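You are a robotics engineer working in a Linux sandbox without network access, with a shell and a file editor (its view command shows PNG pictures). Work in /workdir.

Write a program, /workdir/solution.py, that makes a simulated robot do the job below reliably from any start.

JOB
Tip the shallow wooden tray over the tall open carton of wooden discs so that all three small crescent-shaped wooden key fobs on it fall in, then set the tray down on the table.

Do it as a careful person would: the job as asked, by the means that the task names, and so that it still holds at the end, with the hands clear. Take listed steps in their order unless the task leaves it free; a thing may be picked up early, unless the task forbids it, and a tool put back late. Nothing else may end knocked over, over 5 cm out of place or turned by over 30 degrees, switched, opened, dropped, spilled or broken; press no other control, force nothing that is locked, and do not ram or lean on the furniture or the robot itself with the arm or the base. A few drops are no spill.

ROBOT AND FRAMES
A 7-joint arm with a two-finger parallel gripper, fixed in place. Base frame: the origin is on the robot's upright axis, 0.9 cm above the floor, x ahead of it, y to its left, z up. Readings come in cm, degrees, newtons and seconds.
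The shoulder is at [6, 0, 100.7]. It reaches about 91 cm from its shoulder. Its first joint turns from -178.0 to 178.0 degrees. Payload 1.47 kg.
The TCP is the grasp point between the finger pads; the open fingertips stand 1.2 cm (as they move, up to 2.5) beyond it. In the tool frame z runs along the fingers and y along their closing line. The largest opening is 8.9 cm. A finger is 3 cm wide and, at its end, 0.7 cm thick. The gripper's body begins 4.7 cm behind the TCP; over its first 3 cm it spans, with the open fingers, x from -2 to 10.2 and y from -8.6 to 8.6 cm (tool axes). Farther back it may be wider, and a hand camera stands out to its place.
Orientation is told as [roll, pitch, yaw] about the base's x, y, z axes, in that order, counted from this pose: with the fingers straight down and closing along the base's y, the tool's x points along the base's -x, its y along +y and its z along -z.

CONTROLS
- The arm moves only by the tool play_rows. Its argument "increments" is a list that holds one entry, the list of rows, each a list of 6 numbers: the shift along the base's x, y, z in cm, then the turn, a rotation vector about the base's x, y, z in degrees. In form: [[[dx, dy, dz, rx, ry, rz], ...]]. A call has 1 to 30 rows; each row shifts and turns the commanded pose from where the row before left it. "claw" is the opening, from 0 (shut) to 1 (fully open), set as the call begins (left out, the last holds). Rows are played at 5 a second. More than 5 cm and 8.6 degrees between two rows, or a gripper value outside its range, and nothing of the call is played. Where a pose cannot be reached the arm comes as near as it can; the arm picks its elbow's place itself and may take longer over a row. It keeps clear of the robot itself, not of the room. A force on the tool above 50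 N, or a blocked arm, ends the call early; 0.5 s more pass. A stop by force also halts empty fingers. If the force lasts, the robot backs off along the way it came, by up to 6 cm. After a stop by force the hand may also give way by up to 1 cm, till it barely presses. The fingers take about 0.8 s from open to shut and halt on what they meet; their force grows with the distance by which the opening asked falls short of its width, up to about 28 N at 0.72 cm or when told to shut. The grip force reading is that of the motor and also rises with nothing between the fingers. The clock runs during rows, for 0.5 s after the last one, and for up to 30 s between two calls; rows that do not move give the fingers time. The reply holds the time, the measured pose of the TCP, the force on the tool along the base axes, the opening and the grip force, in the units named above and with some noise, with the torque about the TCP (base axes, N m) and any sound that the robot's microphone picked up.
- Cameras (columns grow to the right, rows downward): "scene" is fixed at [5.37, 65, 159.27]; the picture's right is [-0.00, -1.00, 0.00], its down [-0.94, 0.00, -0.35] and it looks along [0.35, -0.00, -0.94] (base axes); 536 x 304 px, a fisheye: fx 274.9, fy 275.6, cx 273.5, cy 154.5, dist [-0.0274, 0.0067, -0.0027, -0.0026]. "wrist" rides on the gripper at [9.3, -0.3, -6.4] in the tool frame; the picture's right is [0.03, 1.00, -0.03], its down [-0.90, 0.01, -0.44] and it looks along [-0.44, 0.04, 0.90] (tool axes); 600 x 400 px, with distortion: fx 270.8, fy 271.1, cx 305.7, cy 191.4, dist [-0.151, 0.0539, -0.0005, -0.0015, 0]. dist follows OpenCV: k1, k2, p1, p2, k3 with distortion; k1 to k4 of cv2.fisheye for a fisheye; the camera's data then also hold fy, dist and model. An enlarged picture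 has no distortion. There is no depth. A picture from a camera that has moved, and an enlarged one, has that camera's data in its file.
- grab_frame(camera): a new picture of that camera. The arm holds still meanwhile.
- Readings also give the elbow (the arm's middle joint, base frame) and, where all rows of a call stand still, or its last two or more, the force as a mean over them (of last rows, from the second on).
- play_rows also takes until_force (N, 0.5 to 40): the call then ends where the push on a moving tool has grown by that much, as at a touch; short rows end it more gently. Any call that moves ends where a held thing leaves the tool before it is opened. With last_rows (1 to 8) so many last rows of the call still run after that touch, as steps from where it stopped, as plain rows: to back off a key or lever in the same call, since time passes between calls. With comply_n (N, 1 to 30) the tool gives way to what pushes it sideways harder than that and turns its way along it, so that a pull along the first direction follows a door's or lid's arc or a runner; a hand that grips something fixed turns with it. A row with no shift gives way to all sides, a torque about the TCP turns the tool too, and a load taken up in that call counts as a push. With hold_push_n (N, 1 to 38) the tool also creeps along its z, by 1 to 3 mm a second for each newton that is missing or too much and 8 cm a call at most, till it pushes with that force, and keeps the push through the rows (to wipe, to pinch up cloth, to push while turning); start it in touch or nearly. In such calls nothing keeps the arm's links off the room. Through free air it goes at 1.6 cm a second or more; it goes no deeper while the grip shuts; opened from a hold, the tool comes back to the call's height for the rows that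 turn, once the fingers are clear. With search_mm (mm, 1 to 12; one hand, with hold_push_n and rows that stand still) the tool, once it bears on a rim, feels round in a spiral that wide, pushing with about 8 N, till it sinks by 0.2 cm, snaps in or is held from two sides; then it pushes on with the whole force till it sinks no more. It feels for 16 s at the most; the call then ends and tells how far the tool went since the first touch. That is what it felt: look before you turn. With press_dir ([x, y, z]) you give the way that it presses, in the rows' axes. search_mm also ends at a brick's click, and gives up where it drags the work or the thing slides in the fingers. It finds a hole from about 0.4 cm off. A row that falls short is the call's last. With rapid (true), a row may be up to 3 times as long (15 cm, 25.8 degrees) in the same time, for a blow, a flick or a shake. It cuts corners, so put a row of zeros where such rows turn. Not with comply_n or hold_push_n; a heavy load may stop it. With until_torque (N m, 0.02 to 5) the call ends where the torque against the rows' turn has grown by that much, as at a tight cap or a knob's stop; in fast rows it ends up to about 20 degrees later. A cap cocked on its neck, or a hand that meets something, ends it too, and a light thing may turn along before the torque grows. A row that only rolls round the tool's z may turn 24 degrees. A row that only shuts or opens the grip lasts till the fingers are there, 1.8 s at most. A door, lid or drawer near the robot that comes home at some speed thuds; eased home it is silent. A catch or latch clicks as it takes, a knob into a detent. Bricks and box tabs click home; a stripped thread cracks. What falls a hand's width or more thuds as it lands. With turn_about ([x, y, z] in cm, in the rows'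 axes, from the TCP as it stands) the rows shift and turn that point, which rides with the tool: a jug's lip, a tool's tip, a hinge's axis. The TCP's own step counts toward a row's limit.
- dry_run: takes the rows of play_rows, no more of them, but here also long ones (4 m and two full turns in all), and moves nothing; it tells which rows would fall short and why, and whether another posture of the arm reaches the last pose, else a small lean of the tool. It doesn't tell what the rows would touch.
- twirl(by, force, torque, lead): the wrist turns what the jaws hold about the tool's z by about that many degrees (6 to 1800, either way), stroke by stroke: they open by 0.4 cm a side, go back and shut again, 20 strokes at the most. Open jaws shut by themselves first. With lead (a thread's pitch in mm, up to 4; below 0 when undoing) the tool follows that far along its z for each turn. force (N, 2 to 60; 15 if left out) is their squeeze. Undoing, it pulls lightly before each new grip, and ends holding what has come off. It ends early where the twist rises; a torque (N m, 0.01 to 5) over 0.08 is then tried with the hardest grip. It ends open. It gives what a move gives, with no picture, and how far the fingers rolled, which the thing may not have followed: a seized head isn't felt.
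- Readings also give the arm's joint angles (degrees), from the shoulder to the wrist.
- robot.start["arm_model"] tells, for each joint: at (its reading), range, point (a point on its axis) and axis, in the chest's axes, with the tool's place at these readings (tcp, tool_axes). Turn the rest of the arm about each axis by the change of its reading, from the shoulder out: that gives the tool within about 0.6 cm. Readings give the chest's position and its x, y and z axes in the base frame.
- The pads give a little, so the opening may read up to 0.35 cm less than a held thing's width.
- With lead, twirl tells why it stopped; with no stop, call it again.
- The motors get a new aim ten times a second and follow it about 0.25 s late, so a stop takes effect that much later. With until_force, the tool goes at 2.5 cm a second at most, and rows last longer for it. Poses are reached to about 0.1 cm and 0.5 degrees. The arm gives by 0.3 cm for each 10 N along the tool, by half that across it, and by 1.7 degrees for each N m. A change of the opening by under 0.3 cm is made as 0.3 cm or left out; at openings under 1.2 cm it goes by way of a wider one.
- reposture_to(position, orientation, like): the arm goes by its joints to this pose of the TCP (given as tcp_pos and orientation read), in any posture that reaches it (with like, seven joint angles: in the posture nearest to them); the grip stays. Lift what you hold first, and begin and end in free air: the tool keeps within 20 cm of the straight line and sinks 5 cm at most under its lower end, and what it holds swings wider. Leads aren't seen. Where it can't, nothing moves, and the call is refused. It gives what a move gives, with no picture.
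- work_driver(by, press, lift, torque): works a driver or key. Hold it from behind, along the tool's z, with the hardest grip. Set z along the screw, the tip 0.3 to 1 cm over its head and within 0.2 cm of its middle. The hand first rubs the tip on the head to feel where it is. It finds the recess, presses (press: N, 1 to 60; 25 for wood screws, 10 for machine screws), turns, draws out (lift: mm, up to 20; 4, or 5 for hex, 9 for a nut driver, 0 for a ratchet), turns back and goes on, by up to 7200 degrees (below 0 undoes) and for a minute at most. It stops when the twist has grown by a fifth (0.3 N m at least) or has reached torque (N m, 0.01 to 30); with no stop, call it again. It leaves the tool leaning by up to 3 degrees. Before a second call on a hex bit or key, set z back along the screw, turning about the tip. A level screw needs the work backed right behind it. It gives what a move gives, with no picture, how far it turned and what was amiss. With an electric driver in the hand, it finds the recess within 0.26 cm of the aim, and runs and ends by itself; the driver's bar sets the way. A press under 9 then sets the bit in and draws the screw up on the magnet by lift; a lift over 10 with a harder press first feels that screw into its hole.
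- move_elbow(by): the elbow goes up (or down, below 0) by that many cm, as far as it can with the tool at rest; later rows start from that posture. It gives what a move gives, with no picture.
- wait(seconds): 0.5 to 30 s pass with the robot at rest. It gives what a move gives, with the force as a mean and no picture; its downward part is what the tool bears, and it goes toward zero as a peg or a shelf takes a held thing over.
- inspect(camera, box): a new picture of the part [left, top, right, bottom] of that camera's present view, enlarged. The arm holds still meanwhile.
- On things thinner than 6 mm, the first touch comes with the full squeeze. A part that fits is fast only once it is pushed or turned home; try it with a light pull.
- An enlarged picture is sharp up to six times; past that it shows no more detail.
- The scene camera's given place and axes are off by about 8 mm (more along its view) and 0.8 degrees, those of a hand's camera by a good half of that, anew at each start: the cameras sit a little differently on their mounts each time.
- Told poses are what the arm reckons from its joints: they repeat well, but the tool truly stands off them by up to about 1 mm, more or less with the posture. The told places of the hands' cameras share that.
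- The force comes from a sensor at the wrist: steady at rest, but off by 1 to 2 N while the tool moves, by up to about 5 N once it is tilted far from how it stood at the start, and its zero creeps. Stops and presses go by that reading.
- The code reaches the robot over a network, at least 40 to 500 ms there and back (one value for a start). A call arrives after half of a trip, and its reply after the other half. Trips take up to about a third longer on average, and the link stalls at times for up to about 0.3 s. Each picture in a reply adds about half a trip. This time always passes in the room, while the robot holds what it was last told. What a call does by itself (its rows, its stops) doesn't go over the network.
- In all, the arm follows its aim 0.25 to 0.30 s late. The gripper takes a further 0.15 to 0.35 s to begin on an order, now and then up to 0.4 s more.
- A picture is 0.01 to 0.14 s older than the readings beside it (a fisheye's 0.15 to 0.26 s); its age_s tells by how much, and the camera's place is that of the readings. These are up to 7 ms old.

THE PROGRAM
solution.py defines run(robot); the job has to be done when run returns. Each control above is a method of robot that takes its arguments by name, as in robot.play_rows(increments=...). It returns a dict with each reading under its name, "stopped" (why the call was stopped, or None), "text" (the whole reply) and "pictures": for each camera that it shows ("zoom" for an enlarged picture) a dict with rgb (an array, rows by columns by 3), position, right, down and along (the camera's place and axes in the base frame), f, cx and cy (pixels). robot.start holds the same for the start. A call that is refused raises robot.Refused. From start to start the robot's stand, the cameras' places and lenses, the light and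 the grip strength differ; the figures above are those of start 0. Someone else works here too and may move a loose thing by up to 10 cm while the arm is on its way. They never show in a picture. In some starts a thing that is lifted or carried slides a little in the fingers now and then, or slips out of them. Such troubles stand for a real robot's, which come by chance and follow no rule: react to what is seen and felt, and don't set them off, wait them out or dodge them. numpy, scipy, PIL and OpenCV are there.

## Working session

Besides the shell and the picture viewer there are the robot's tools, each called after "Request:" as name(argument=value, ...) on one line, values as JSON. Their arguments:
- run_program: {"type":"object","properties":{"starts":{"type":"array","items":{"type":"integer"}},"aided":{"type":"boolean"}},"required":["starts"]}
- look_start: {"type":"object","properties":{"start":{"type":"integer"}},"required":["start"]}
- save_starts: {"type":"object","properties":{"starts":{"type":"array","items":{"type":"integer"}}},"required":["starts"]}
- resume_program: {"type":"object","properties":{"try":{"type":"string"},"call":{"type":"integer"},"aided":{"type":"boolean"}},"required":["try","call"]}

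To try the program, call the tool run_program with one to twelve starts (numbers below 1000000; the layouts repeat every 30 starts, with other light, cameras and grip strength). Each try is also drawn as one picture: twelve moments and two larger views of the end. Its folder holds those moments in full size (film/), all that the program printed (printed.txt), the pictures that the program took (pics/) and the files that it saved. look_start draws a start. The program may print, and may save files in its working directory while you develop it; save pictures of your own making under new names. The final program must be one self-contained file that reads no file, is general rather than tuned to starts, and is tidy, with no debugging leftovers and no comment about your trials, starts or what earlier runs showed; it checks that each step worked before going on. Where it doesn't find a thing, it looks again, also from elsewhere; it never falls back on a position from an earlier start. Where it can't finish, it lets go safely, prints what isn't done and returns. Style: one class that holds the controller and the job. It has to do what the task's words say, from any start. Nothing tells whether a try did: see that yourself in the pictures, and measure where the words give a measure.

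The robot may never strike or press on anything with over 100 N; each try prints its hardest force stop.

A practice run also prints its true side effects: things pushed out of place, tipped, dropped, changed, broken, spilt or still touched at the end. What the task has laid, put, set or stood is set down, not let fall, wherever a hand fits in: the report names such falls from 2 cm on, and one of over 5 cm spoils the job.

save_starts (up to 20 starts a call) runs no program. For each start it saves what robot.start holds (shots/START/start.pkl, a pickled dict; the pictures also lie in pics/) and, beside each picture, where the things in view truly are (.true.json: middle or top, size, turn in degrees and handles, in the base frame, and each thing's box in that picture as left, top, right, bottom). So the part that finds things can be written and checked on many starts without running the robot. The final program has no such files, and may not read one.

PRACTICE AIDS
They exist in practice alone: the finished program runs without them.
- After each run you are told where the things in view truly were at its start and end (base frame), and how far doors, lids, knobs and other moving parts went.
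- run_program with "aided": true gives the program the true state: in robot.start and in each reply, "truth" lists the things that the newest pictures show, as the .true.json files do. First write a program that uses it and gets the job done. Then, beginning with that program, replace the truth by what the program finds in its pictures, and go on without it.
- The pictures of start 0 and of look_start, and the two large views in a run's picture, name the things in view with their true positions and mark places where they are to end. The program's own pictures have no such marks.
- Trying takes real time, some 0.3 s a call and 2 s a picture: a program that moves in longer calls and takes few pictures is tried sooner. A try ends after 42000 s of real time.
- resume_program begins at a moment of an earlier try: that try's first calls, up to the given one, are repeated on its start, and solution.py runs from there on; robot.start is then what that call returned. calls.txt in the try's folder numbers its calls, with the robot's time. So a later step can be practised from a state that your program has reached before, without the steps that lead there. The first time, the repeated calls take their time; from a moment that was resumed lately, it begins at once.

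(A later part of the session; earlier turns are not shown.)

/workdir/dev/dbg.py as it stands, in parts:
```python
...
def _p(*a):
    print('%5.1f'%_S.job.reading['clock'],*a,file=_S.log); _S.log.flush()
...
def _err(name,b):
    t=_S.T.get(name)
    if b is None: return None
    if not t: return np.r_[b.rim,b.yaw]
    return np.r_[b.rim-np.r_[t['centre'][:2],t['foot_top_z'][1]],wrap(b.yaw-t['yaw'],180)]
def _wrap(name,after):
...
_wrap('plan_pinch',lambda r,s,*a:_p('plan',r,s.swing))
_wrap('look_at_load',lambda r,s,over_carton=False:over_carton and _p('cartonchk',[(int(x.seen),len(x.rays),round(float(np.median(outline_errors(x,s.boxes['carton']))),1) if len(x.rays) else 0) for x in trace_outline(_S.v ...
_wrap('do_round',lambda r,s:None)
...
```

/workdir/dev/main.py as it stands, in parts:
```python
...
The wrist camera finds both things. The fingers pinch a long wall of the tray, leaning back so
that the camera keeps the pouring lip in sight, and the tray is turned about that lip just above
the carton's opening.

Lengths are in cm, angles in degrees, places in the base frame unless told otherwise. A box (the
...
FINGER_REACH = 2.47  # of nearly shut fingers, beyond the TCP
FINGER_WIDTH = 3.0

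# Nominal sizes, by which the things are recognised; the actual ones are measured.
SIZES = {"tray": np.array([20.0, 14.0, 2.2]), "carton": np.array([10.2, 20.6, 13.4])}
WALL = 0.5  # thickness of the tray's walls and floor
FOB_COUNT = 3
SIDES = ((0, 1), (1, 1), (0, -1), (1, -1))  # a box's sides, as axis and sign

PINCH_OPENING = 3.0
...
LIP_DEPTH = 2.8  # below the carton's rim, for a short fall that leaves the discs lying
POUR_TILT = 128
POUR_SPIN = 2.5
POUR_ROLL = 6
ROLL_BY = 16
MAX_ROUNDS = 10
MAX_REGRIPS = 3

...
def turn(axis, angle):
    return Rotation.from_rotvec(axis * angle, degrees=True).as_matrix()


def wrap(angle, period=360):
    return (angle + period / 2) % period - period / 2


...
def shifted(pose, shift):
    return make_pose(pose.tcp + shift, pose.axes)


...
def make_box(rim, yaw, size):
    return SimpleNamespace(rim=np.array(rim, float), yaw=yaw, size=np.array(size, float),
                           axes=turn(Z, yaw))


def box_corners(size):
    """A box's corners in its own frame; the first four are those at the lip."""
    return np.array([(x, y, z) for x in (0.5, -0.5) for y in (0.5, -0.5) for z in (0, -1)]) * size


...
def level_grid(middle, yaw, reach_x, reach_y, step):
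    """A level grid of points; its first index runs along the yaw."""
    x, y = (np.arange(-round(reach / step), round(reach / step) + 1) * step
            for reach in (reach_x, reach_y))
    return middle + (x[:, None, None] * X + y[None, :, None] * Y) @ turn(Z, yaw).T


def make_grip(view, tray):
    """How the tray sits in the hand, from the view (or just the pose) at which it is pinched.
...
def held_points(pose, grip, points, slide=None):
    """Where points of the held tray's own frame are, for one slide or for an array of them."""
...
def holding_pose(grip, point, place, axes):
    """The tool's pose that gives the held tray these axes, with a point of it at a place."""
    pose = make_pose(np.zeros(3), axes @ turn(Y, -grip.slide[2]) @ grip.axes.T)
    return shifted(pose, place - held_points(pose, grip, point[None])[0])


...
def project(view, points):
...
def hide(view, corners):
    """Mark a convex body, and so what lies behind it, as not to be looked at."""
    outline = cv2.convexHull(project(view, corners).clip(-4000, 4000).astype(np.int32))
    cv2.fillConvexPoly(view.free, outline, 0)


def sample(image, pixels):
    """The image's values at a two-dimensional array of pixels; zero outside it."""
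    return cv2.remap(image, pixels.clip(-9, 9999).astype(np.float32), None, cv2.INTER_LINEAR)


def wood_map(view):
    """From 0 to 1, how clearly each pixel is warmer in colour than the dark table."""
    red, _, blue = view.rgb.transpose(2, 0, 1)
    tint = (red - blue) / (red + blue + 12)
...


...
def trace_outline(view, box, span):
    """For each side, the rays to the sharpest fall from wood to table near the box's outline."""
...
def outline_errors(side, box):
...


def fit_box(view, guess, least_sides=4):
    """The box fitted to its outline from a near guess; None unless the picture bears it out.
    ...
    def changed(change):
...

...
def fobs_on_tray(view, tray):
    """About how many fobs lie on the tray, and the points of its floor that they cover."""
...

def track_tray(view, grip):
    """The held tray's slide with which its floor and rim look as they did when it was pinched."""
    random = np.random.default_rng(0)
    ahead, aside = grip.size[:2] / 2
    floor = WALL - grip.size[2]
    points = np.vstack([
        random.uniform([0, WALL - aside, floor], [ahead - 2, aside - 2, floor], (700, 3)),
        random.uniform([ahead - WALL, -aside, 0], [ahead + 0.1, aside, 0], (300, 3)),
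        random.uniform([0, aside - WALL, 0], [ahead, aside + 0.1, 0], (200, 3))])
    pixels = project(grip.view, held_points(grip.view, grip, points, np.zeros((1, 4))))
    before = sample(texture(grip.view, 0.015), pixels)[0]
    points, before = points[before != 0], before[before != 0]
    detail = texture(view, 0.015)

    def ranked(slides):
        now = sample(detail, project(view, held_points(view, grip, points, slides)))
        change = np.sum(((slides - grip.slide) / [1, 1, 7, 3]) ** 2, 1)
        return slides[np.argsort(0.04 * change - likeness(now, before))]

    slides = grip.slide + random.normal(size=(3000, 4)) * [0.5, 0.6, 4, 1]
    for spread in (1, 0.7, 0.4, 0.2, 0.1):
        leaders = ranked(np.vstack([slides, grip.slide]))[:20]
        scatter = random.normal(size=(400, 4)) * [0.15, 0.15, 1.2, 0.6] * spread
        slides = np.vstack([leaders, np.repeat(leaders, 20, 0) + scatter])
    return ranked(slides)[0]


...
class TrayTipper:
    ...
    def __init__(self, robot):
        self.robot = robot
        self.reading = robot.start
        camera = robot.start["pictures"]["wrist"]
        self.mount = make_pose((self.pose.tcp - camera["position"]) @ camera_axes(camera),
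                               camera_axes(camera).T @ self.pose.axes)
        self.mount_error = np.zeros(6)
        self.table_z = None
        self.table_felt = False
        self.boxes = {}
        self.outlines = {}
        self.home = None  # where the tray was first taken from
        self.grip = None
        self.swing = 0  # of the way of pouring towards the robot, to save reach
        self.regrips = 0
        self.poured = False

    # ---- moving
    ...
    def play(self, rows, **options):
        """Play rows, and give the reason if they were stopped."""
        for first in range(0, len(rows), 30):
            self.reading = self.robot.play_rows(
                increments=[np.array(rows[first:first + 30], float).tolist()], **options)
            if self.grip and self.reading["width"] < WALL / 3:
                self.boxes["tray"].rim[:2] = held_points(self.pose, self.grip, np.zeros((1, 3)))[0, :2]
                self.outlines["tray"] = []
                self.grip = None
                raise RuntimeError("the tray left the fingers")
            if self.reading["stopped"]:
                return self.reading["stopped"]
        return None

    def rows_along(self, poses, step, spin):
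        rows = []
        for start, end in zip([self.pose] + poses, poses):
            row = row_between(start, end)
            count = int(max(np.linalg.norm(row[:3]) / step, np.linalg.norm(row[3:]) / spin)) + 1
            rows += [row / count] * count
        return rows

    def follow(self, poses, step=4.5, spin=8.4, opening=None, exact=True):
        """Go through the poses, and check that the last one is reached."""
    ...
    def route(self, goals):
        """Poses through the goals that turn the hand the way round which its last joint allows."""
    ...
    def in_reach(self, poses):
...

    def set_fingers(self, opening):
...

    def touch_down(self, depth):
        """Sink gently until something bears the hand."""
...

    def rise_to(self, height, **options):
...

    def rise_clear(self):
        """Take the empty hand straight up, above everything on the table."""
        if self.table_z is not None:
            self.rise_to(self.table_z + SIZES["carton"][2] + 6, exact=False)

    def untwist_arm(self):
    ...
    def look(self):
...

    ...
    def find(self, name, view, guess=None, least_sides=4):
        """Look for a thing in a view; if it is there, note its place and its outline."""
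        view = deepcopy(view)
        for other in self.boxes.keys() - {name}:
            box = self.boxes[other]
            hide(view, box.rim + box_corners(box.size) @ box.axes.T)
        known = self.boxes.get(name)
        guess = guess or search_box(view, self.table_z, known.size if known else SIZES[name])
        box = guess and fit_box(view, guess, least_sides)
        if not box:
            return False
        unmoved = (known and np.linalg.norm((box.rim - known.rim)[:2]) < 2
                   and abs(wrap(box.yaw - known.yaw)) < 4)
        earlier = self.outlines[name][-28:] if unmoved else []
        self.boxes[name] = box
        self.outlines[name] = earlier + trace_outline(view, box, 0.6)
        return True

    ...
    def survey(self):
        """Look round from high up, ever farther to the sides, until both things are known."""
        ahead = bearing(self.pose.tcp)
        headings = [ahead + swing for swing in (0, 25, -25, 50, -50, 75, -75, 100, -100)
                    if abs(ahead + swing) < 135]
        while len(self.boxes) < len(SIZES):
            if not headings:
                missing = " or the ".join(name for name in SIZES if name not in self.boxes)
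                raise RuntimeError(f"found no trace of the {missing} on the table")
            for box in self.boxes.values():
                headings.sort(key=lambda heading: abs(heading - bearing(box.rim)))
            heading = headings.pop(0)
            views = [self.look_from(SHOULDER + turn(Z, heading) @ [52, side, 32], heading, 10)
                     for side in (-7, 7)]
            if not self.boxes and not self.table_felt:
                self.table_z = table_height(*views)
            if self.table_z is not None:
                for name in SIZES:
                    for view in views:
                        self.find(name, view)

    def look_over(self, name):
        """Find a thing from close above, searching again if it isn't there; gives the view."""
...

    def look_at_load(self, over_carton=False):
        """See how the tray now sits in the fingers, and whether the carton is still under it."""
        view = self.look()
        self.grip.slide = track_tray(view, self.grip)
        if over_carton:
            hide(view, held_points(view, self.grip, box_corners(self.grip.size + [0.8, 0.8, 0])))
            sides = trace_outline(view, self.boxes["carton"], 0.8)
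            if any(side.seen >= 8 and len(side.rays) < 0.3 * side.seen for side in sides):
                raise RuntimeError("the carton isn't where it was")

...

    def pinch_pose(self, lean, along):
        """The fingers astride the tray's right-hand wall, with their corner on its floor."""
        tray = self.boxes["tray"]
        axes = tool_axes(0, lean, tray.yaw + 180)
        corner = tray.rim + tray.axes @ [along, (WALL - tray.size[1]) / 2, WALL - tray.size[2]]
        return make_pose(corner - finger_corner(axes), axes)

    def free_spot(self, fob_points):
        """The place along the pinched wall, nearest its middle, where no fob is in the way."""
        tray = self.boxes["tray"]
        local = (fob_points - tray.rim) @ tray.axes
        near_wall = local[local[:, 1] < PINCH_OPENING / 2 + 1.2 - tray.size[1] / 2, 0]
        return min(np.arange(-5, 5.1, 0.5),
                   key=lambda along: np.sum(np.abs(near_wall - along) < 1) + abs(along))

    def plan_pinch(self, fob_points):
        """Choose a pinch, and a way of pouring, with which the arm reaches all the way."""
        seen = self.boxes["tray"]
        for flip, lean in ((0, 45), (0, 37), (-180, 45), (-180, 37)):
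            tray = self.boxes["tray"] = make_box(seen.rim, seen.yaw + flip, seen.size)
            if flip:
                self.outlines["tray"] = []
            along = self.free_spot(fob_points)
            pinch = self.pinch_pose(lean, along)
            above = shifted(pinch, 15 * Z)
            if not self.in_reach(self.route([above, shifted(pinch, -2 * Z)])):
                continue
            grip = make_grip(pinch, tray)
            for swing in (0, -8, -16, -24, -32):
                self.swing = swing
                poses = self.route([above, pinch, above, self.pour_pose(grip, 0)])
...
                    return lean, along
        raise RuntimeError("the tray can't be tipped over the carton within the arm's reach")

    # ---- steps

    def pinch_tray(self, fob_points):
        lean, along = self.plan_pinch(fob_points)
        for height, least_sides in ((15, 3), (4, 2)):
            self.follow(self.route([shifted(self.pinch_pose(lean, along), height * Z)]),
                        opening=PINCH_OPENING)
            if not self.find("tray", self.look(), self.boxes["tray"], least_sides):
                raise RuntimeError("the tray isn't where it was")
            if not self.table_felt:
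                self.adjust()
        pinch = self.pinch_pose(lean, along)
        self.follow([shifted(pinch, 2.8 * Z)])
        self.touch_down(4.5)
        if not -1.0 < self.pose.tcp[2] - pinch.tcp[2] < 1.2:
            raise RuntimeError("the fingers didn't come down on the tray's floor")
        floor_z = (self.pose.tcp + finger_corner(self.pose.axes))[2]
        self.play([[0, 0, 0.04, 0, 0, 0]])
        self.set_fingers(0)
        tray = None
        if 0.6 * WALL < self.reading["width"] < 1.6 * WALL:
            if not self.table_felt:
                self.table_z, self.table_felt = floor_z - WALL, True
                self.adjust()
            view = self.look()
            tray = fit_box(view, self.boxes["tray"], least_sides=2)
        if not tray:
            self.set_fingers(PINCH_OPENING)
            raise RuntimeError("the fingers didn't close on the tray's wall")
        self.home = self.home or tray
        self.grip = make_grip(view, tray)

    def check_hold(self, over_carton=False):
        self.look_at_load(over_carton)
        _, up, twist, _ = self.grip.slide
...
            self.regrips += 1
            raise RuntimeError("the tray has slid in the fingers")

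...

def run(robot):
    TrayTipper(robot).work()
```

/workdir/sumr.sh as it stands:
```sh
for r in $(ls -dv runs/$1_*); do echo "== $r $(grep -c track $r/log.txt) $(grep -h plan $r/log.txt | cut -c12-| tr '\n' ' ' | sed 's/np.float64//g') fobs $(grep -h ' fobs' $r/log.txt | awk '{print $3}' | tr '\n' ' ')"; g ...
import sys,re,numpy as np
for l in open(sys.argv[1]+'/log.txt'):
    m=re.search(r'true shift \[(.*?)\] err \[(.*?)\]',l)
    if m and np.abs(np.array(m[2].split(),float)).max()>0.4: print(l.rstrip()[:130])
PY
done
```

```bash
cd /workdir && cat > sl.sh <<'EOF'
awk -v a=$2 -v b=$3 '$1+0>=a && $1+0<=b' runs/$1/log.txt | grep -vE "find|adjust|cartonchk" | sed -E 's/ J \[[^]]*\]//; s/the force on the tool changed.*aske?//' | cut -c1-150
EOF
sh sl.sh 014_start3 36 53; echo; sh sl.sh 014_start3 78 114; echo; sh sl.sh 014_start14 30 48; echo;  sh sl.sh 014_start13 44 50
```

```text
 36.0   mv 6 [15.26, 51.05, 85.17] [0.1, 45.1, 143.6] 0.52 22.5   [19.8, 56.0, 82.9]
 38.4   mv 7 [15.27, 51.04, 99.31] [0.1, 45.1, 143.6] 0.52 22.8   [19.8, 56.0, 96.6]
 40.6 track [ 0.1 -0.1  2.2 -0.4] true shift [ 0.03 -0.12 -0.42] err [0.1  0.12 0.31] tilt 1
 40.6   mv 6 [37.08, 52.05, 99.55] [-0.9, 47.3, 137.7] 0.52 23.2   [42.2, 56.5, 96.4]
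 43.7 track [ 0.2 -0.6  2.4 -0.7] true shift [ 0.09 -0.04 -1.09] err [0.12 0.03 0.37] tilt 3
 43.7 TROUBLE the tray has slid in the fingers
 43.7   mv 9 [15.03, 51.24, 86.26] [0.4, 47.5, 143.9] 0.52 22.8   [19.7, 56.1, 83.0]
 47.2 track [ 0.2 -0.5  2.5 -0.9] true shift [ 0.15 -0.09 -1.02] err [0.03 0.09 0.43] tilt 4
 47.2   mv 4 [15.05, 51.2, 83.19] [-0.6, 47.7, 143.2] 0.52 22.5   [19.7, 56.1, 80.0]
 49.9   mv 16 [15.04, 51.3, 81.95] [-0.8, 47.6, 143.0] 0.52 22.8 stopped in row 7:   [19.7, 56.2, 78.9]
 52.0   mv 3 [15.04, 51.3, 81.95] [-0.8, 47.6, 143.0] 3.0 0.0   [19.7, 56.2, 78.9]

 79.8   mv 7 [15.23, 51.22, 99.33] [-0.1, 45.0, 143.3] 0.52 22.7   [19.7, 56.3, 97.0]
 82.0 track [ 0.1  0.1  0.8 -0.9] true shift [-0.   -0.02 -0.01] err [0.05 0.01 0.05] tilt 0
 82.0   mv 6 [37.31, 51.94, 99.41] [0.2, 45.9, 138.6] 0.52 22.7   [42.3, 56.6, 97.0]
 84.8 track [ 0.1  0.1  1.7 -0.5] true shift [-0.05 -0.08 -0.07] err [0.13 0.07 0.13] tilt 1
 84.8   mv 21 [42.51, 45.75, 103.82] [-6.9, -23.2, 140.9] 0.52 22.6   [45.5, 52.4, 102.3]
 90.8 track [ 0.6 -0.4  0.5 -0.9] true shift [ 0.74 -0.1  -0.58] err [-0.16  0.09  0.06] tilt 67
 90.8   mv 5 [44.46, 43.89, 104.38] [-7.2, -36.0, 142.8] 0.48 22.9   [47.0, 50.8, 103.3]
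 93.7   mv 12 [44.54, 43.85, 99.63] [-7.5, -35.9, 142.5] 0.48 22.6   [47.2, 50.7, 98.6]
 96.8   mv 22 [50.78, 38.78, 95.99] [-40.5, -80.2, 178.0] 0.52 22.4   [53.0, 45.7, 97.4]
102.1   mv 8 [50.76, 38.72, 102.28] [-39.1, -80.2, 176.7] 0.52 22.7   [53.0, 45.6, 103.6]
104.5   mv 19 [36.84, 52.26, 98.9] [0.2, 45.6, 138.4] 0.52 22.5   [42.5, 56.2, 96.2]
109.0 track [ 1.1 -0.2 -2.5 -0.8] true shift [ 0.95 -0.09 -0.4 ] err [0.17 0.08 0.11] tilt 4
109.0   mv 9 [14.46, 51.59, 86.03] [0.0, 42.7, 143.5] 0.0 19.0 stopped in row 9: the held thing left the tool; the commanded pose is  ['heard: thud'] 
112.6 TROUBLE the tray left the fingers
112.6   mv 4 [14.46, 51.59, 97.27] [0.0, 42.6, 143.5] 0.0 19.4   [19.4, 56.3, 78.9]

 30.3   mv 3 [22.58, 47.73, 80.94] [0.1, 45.0, 114.7] 0.48 26.8   [29.0, 49.9, 78.6]
 32.1   mv 6 [22.58, 47.69, 84.98] [0.3, 45.0, 114.8] 0.52 26.5   [29.0, 49.8, 82.6]
 34.1   mv 7 [22.6, 47.72, 99.2] [0.3, 45.0, 114.8] 0.52 26.8   [29.1, 49.9, 96.9]
 36.1 track [ 0.1  0.   0.4 -0.4] true shift [ 0.03  0.04 -0.01] err [ 0.04 -0.04 -0.02] tilt 0
 36.1   mv 6 [43.45, 44.72, 99.36] [-0.3, 45.4, 133.6] 0.52 26.5   [48.9, 48.9, 96.4]
 38.6 track [ 0.1 -0.6 -0.6 -0.6] true shift [ 0.11 -0.01 -0.65] err [-0.03  0.01 -0.07] tilt 1
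 38.6 TROUBLE the tray has slid in the fingers
 38.6   mv 9 [22.49, 47.83, 86.19] [0.2, 44.4, 115.0] 0.52 26.6   [28.8, 49.9, 81.9]
 41.9 track [ 0.3 -1.9 -1.1 -4.7] true shift [ 0.1  -0.17 -1.99] err [ 0.18  0.1  -0.45] tilt 7
 41.9   mv 2 [22.52, 47.86, 84.93] [0.5, 43.8, 114.6] 0.52 26.5   [28.8, 49.9, 80.6]
 43.7   mv 16 [22.5, 47.85, 82.21] [0.2, 43.9, 114.5] 0.48 26.4 stopped in row 13:   [28.9, 50.0, 78.6]
 46.9   mv 3 [22.5, 47.85, 82.21] [0.2, 43.9, 114.5] 3.0 0.0   [28.9, 50.0, 78.6]

 45.7   mv 6 [14.19, 44.28, 84.05] [0.0, 44.7, 146.9] 0.0 22.3 stopped in row 6: the held thing left the tool; the commanded pose is   [18.3, 49.4, 77
 47.4 TROUBLE the tray left the fingers
 47.4   mv 4 [14.18, 44.32, 96.11] [0.1, 44.6, 147.0] 0.0 23.0   [18.3, 49.4, 77.8]
 48.9   mv 11 [44.69, 39.18, 108.98] [-0.3, 30.2, -135.0] 8.9 0.0   [18.3, 49.4, 77.8]
```

```bash
cd /workdir && grep -h cartonchk runs/01[34]_*/log.txt | awk 'NR%2==0' | cut -c17- | head -14; cp dev/main.py dev/main_v2.py && python3 - <<'EOF'
s=open('dev/main.py').read()
def cut(a,b,new):
    global s
    i=s.index(a); j=s.index(b,i); s=s[:i]+new+s[j:]
def rep(a,b):
    global s
    assert s.count(a)==1,(a,s.count(a)); s=s.replace(a,b)
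rep('''that the camera keeps the pouring lip in sight, and the tray is turned about that lip just above
the carton's opening.
''','''that the camera keeps the pouring lip in sight, and the tray is turned about that lip in the
carton's mouth. After any trouble the tray is set down and the table is looked at afresh.
''')
cut('PINCH_OPENING = 3.0','\n\n# ---','''PINCH_OPENING = 3.0
LIP_AIM = np.array([-1.0, -0.7, 0])  # from the carton's middle; the fobs leave the lip forwards
LIP_DEPTH = 2.8  # below the carton's rim, for a short fall that leaves the discs lying
CARRY_HEIGHT = 5.0  # above the carton's rim
POUR_TILT = 128
POUR_ROLL = 6  # gathers the fobs at the near end of the lip
MAX_ROUNDS = 14
MAX_REGRIPS = 3
''')
rep('FINGER_WIDTH = 3.0\n','FINGER_WIDTH = 3.0\nCAMERA_CORNER = np.array([10.2, 0, -4.7])  # of the gripper\'s body, in the tool frame\n')
rep('[1, 1, 7, 3]','[1.3, 1.5, 4, 4]')
rep('random.normal(size=(3000, 4)) * [0.5, 0.6, 4, 1]','random.normal(size=(4000, 4)) * [0.7, 0.8, 3, 1.5]')
rep('''def track_tray(view''','''def fobs_on_table(view, table_z):
    """How many wood-coloured things of a fob's size lie free on the table."""
    step = 0.15
    pixels = project(view, level_grid([*view.eye[:2], table_z + FOB_SIZE[2]], 0, 30, 30, step))
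    taken = (sample(wood_map(view), pixels) > 0.9) | (sample(view.free, pixels) < 0.99)
    _, labels, stats, _ = cv2.connectedComponentsWithStats(taken.astype(np.uint8))
    count = 0
    for label, area in enumerate(stats[:, cv2.CC_STAT_AREA] * step ** 2):
        if 0.55 < area / FOB_SIZE[:2].prod() < 1.3:
            sides = cv2.minAreaRect(np.argwhere(labels == label).astype(np.float32) * step)[1]
            count += np.allclose(sorted(sides, reverse=True), FOB_SIZE[:2] + 0.4, atol=0.7)
    return count


def track_tray(view''')
rep('FOB_COUNT = 3\n','FOB_SIZE = np.array([4.2, 2.0, 0.8])\nFOB_COUNT = 3\n')
rep('''def sample(image''','''def without(view, boxes):
    """A copy of the view in which these boxes are hidden."""
    view = deepcopy(view)
    for box in boxes:
        hide(view, box.rim + box_corners(box.size) @ box.axes.T)
    return view


def sample(image''')
rep('''        view = deepcopy(view)
        for other in self.boxes.keys() - {name}:
            box = self.boxes[other]
            hide(view, box.rim + box_corners(box.size) @ box.axes.T)
''','''        view = without(view, [box for other, box in self.boxes.items() if other != name])
''')
rep('''        self.poured = False
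''','''        self.pours = 0
        self.fobs_poured = 0
        self.tray_set_down = True
''')
rep('''            self.rise_to(self.table_z + SIZES["carton"][2] + 6, exact=False)
''','''            overhang = max(0, -(self.pose.axes @ CAMERA_CORNER)[2])
            self.rise_to(self.table_z + SIZES["carton"][2] + 6 + overhang, exact=False)
''')
rep('''                raise RuntimeError(f"found no trace''','''                self.boxes.clear()
                raise RuntimeError(f"found no trace''')
cut('    def look_at_load(','    def pinch_pose(','''    def look_at_load(self):
        """See how the tray now sits in the fingers; gives the view of what lies around it."""
        view = self.look()
        self.grip.slide = track_tray(view, self.grip)
        hide(view, held_points(view, self.grip, box_corners(self.grip.size + [0.8, 0.8, 0])))
        return view

    # ---- planning

    def lip_pose(self, grip, place, axes):
        """The tool's pose that holds the tray with its lip over a place, reaching down to it."""
        pose = holding_pose(grip, X * grip.size[0] / 2, place, axes)
        lowest = held_points(pose, grip, box_corners(grip.size)[:4])[:, 2].min()
        return shifted(pose, (place[2] - lowest) * Z)

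    def checking_pose(self, grip):
        """The tray level by the carton, where it leaves the carton's near end in sight."""
        carton = self.boxes["carton"]
        return self.lip_pose(grip, carton.rim + carton.axes @ [-2, 3.5, CARRY_HEIGHT], carton.axes)

    def pour_pose(self, grip, tilt, height=None):
        """The tray at this tilt, with its lip at this height over the carton's rim."""
        carton = self.boxes["carton"]
        if height is None:
            height = np.interp(tilt, [0, 60], [CARRY_HEIGHT, 2.2])
        aim = LIP_AIM + [np.interp(self.swing, [-24, -16, 0], [1, 1.9, 0]), 0, height]
        roll = np.interp(tilt, [0, 16], [0, POUR_ROLL])
        axes = turn(Z, carton.yaw + self.swing) @ turn(X, roll) @ turn(Y, tilt)
        return self.lip_pose(grip, carton.rim + carton.axes @ aim, axes)

    def pour_arc(self, grip, start, end, height=None):
        tilts = np.linspace(start, end, int(abs(end - start) / 16) + 2)[1:]
        return [self.pour_pose(grip, tilt, height) for tilt in tilts]

    def home_pose(self, height, tilt=0):
        """The held tray at this height over the place that it was first taken from."""
        yaw = self.boxes["tray"].yaw
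        axes = turn(Z, yaw + wrap(self.home.yaw - yaw, 180))
        lip = [*self.home.rim[:2], self.table_z] + axes @ [self.grip.size[0] / 2, 0, height]
        return self.lip_pose(self.grip, lip, axes @ turn(Y, tilt))

''')
cut('    def free_spot(','    # ---- steps','''    def free_spot(self, fob_points):
        """The place along the pinched wall, nearest its middle, with no fob in the way, or None."""
        tray = self.boxes["tray"]
        local = (fob_points - tray.rim) @ tray.axes
        near_wall = local[local[:, 1] < PINCH_OPENING / 2 + 1.2 - tray.size[1] / 2, 0]
        return next((along for along in (0, -1, 1, -2, 2, -3)
                     if np.all(np.abs(near_wall - along) > 0.8)), None)

    def plan_pinch(self, fob_points):
        """Choose a pinch, and a way of pouring, with which the arm reaches all the way."""
        seen = self.boxes["tray"]
        for flip, lean in ((0, 45), (0, 37), (-180, 45), (-180, 37)):
            tray = self.boxes["tray"] = make_box(seen.rim, seen.yaw + flip, seen.size)
            if flip:
                self.outlines["tray"] = []
            along = self.free_spot(fob_points)
            if along is None:
                continue
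            pinch = self.pinch_pose(lean, along)
            above = shifted(pinch, 15 * Z)
            if not self.in_reach(self.route([above, shifted(pinch, -2 * Z)])):
                continue
            grip = make_grip(pinch, tray)
            poses = self.route([above, pinch, above, self.checking_pose(grip)])
            for swing in (0, -8, -16, -24, -32):
                self.swing = swing
                if self.in_reach(poses + self.pour_arc(grip, 0, POUR_TILT + 4)):
                    return lean, along
        raise RuntimeError("found no hold on the tray with which the arm can tip it over the carton")

''')
rep('''        self.grip = make_grip(view, tray)
''','''        self.grip = make_grip(view, tray)
        self.tray_set_down = False
''')
cut('    def check_hold(','def run(robot)','''    def check_hold(self):
        """Look at the load, and call for a new grip if it has slid far; gives the view."""
        view = self.look_at_load()
        _, up, twist, _ = self.grip.slide
        if (up < -0.6 or abs(twist) > 8) and self.regrips < MAX_REGRIPS:
            self.regrips += 1
            raise RuntimeError("the tray has slid in the fingers")
        return view

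    def lift_tray(self):
        self.follow([shifted(self.pose, 4 * Z)], step=1.0)

    def carry_to_carton(self):
        self.rise_to(self.checking_pose(self.grip).tcp[2], step=2.5)
        self.check_hold()
        self.follow(self.route([self.checking_pose(self.grip)]))
        carton = fit_box(self.check_hold(), self.boxes["carton"], least_sides=2)
        if not carton:
            raise RuntimeError("the carton isn't where it was")
        self.boxes["carton"] = carton

    def tip_tray(self):
        """Let the fobs slide gently to the lip, lower it into the carton, and tip them over it."""
        grip = self.grip
        self.follow(self.pour_arc(grip, 0, 70), spin=4.0)
        sides = trace_outline(self.look_at_load(), self.boxes["carton"], 0.8)
        if any(side.seen >= 8 and len(side.rays) < 0.6 * side.seen for side in sides):
            raise RuntimeError("the carton isn't where it was")
        self.follow(self.pour_arc(grip, 70, 82), spin=4.0)
        height = -LIP_DEPTH
        dip = self.rows_along([self.pour_pose(grip, 82, height)], step=0.4, spin=2.0)
        # The lip stays above the rim where it lies too far askew to fit in, or meets something.
        if self.swing < -16 or self.play(dip, until_force=2.5):
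            height = 1.5
            self.follow([self.pour_pose(grip, 82, height)])
        self.follow(self.pour_arc(grip, 82, POUR_TILT, height), spin=2.5)

    def put_tray_down(self):
        """Take the tray back, levelling it on the way, and let go once the table bears it."""
        forward, _, upward = (self.pose.axes @ self.grip.axes).T
        tilt = np.degrees(np.arctan2(-forward[2], upward[2]))
        lowest = held_points(self.pose, self.grip, box_corners(self.grip.size))[:, 2].min()
        height = max(lowest - self.table_z, 4)
        if tilt > 15:
            height = self.boxes["carton"].size[2] + CARRY_HEIGHT
            self.rise_to(self.pose.tcp[2] + self.table_z + height - lowest, step=1.5)
        if tilt > 90:
            self.follow(self.pour_arc(self.grip, tilt, 90, CARRY_HEIGHT), exact=False)
        self.follow(self.route([self.home_pose(height, min(tilt, 45))]))
        self.look_at_load()
        self.follow([self.home_pose(4)])
        self.look_at_load()
        self.follow([self.home_pose(1.5)], step=1.5)
        self.touch_down(4)
        if self.pose.tcp[2] > self.home_pose(1.0).tcp[2]:
            self.touch_down(3)
        self.let_go()
        self.tray_set_down = True

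    def let_go(self):
        self.lose_grip()
        self.set_fingers(PINCH_OPENING)

    def do_round(self):
        """See how things stand and do what is left. Gives what is amiss once no more can be done."""
        if self.grip:
            self.put_tray_down()
        views = [self.look_over("tray"), self.look_over("carton")]
        count, fob_points = fobs_on_tray(views[0], self.boxes["tray"])
        emptied = self.pours and not count
        if emptied and self.tray_set_down:
            if any(fobs_on_table(without(view, self.boxes.values()), self.table_z) for view in views):
                return ["a fob seems to lie on the table"]
            if self.fobs_poured < FOB_COUNT:
                return [f"only {self.fobs_poured} fobs were seen on the tray before it was tipped"]
            return []
        self.pinch_tray(fob_points)
        self.lift_tray()
        if not emptied:
            self.carry_to_carton()
            self.tip_tray()
            self.pours += 1
            self.fobs_poured += count
        self.put_tray_down()
        return None

    def give_up(self):
        """Leave the tray on whatever bears it and take the hand away; gives what is amiss."""
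        if self.grip:
            with suppress(RuntimeError, self.robot.Refused):
                self.put_tray_down()
        with suppress(RuntimeError, self.robot.Refused):
            if self.grip:
                self.touch_down(self.pose.tcp[2] - self.table_z)
                self.let_go()
        with suppress(RuntimeError, self.robot.Refused):
            self.rise_clear()
        amiss = ["the tray wasn't seen to be empty" if self.pours else "the fobs aren't tipped in"]
        return amiss + ([] if self.tray_set_down else ["the tray isn't set down in its place"])

    def work(self):
        amiss, troubles = None, []
        for _ in range(MAX_ROUNDS):
            try:
                amiss = self.do_round()
            except (RuntimeError, self.robot.Refused) as trouble:
                print(f"Trouble: {trouble}.")
                troubles.append(str(trouble))
            if amiss is not None or (troubles and troubles.count(troubles[-1]) > 4):
                break
        if amiss is None:
            amiss = self.give_up()
        if amiss:
            print(f"Not done: {'; '.join(amiss)}.")
        else:
            print("Done: the fobs are tipped into the carton and the tray is on the table.")


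''')
rep('''                self.boxes["tray"].rim[:2] = held_points(self.pose, self.grip, np.zeros((1, 3)))[0, :2]
                self.outlines["tray"] = []
                self.grip = None
                raise''','''                self.lose_grip()
                raise''')
rep('''    def rows_along(''','''    def lose_grip(self):
        """Note that the tray is no longer held, and is to be looked for below where it was."""
        self.boxes["tray"].rim[:2] = held_points(self.pose, self.grip, np.zeros((1, 3)))[0, :2]
        self.outlines["tray"] = []
        self.grip = None

    def rows_along(''')
open('dev/main.py','w').write(s)
d=open('dev/dbg.py').read()
i=d.index("_wrap('look_at_load'"); j=d.index('\n',i)
d=d[:i]+"""_wrap('look_at_load',lambda r,s:_p('cartonchk',[(int(x.seen),len(x.rays),round(float(np.median(outline_errors(x,s.boxes['carton']))),1) if len(x.rays) else 0) for x in trace_outline(r,s.boxes['carton'],0.8)]))
_wrap('carry_to_carton',lambda r,s:_p('refit',_err('carton',s.boxes['carton'])))
_wrap('fobs_on_table',lambda r,*a:_p('strays',r))"""+d[j:]
open('dev/dbg.py','w').write(d)
EOF
cat dev/main.py dev/dbg.py > solution.py; python3 -m pyflakes dev/main.py 2>/dev/null; python3 -c "import solution"
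```

```text
[(0, 0, 0), (11, 11, -0.2), (3, 3, -0.2), (16, 16, 0.1)]
[(0, 0, 0), (14, 14, 0.0), (2, 2, -0.3), (28, 28, -0.1)]
[(0, 0, 0), (0, 0, 0), (3, 3, -0.4), (22, 22, 0.1)]
[(0, 0, 0), (13, 13, -0.2), (3, 3, -0.3), (19, 19, 0.1)]
[(0, 0, 0), (12, 12, -0.0), (3, 3, -0.3), (21, 21, 0.1)]
[(1, 1, 0.1), (1, 1, 0.0), (0, 0, 0), (30, 30, -0.0)]
[(3, 3, 0.1), (0, 0, 0), (0, 0, 0), (30, 30, 0.0)]
[(3, 3, 0.0), (2, 2, -0.1), (0, 0, 0), (30, 30, 0.2)]
[(2, 2, 0.0), (0, 0, 0), (0, 0, 0), (30, 30, 0.1)]
[(18, 18, 0.0), (1, 1, -0.0), (0, 0, 0), (30, 30, 0.2)]
[(0, 0, 0), (0, 0, 0), (0, 0, 0), (23, 23, 0.0)]
[(1, 1, 0.1), (1, 1, -0.0), (0, 0, 0), (30, 30, -0.0)]
[(0, 0, 0), (9, 9, 0.3), (2, 2, 0.0), (23, 23, -0.0)]
[(0, 0, 0), (0, 0, 0), (2, 2, -0.3), (17, 17, 0.2)]
```

Request:
run_program(starts=[6], aided=true)

```text
start 6: the program ran to its end; ended at 94 s after 68 calls; force stops 0; side effects: none; picture: runs/015_start6/film.png
truly, at the start (base frame, cm): wooden drying tray middle [27.8, 48.2, 78.3], turned -38.0 degrees; open carton middle [56.2, 40.3, 84.0], turned -48.0 degrees; wooden key fob middle [27.9, 48.2, 78.1], turned 52.0 degrees; wooden key fob middle [24.7, 50.7, 78.1], turned 52.0 degrees; wooden key fob middle [31.0, 45.7, 78.1], turned 52.0 degrees
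truly, at the end (base frame, cm): wooden drying tray middle [28.3, 48.7, 78.3], turned -38.0 degrees; open carton middle [56.2, 40.3, 84.0], turned -48.0 degrees; wooden key fob middle [53.0, 33.8, 84.0], turned -51.0 degrees; wooden key fob middle [51.2, 33.3, 84.4], turned -72.0 degrees; wooden key fob middle [54.5, 35.0, 84.4], turned -46.0 degrees
Done: the fobs are tipped into the carton and the tray is on the table.
```

```bash
cd /workdir && sh sumr.sh 015; python3 heap3.py runs/015_*; grep -E "refit|cartonchk|strays|track" runs/015_start6/log.txt | cut -c1-120
```

```text
== runs/015_start6 5 (45, 0) 0  fobs 3 0 
015_start6  narr 0.3/6/0 wide 0.2/1/0  other 0.2/6/4 [ 2.7 -6.7 -6.7] [ 1.9 -8.4 -6.3] [ 2.8 -4.8 -6.3]
 43.2 track [ 0.  -0.  -0.4 -0.2] true shift [-0.06 -0.03  0.02] err [ 0.07  0.03 -0.08] tilt 0
 43.2 cartonchk [(0, 0, 0), (0, 0, 0), (0, 0, 0), (12, 12, 0.2)]
 46.1 track [-0.  -0.  -0.3 -0.4] true shift [-0.05 -0.07 -0.05] err [ 0.05  0.07 -0.01] tilt 0
 46.1 cartonchk [(30, 30, -0.1), (2, 2, -0.1), (7, 7, 0.1), (30, 30, 0.1)]
 46.1 refit [-0.05 -0.04  0.07  0.26]
 51.8 track [-0.2  0.  -0.6 -0.9] true shift [ 0.04 -0.04 -0.08] err [-0.21  0.03  0.01] tilt 71
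 51.8 cartonchk [(0, 0, 0), (0, 0, 0), (2, 2, -0.4), (16, 16, 0.0)]
 68.6 track [-0.1  0.1 -0.6 -0.5] true shift [ 0.01 -0.08 -0.04] err [-0.13  0.08  0.04] tilt 46
 68.6 cartonchk [(0, 0, 0), (0, 0, 0), (0, 0, 0), (0, 0, 0)]
 71.5 track [-0.  -0.1 -0.9 -0.4] true shift [-0.01 -0.01 -0.1 ] err [-0.02  0.   -0.01] tilt 1
 71.5 cartonchk [(0, 0, 0), (0, 0, 0), (0, 0, 0), (0, 0, 0)]
 86.5 strays 0
 86.5 strays 0
```

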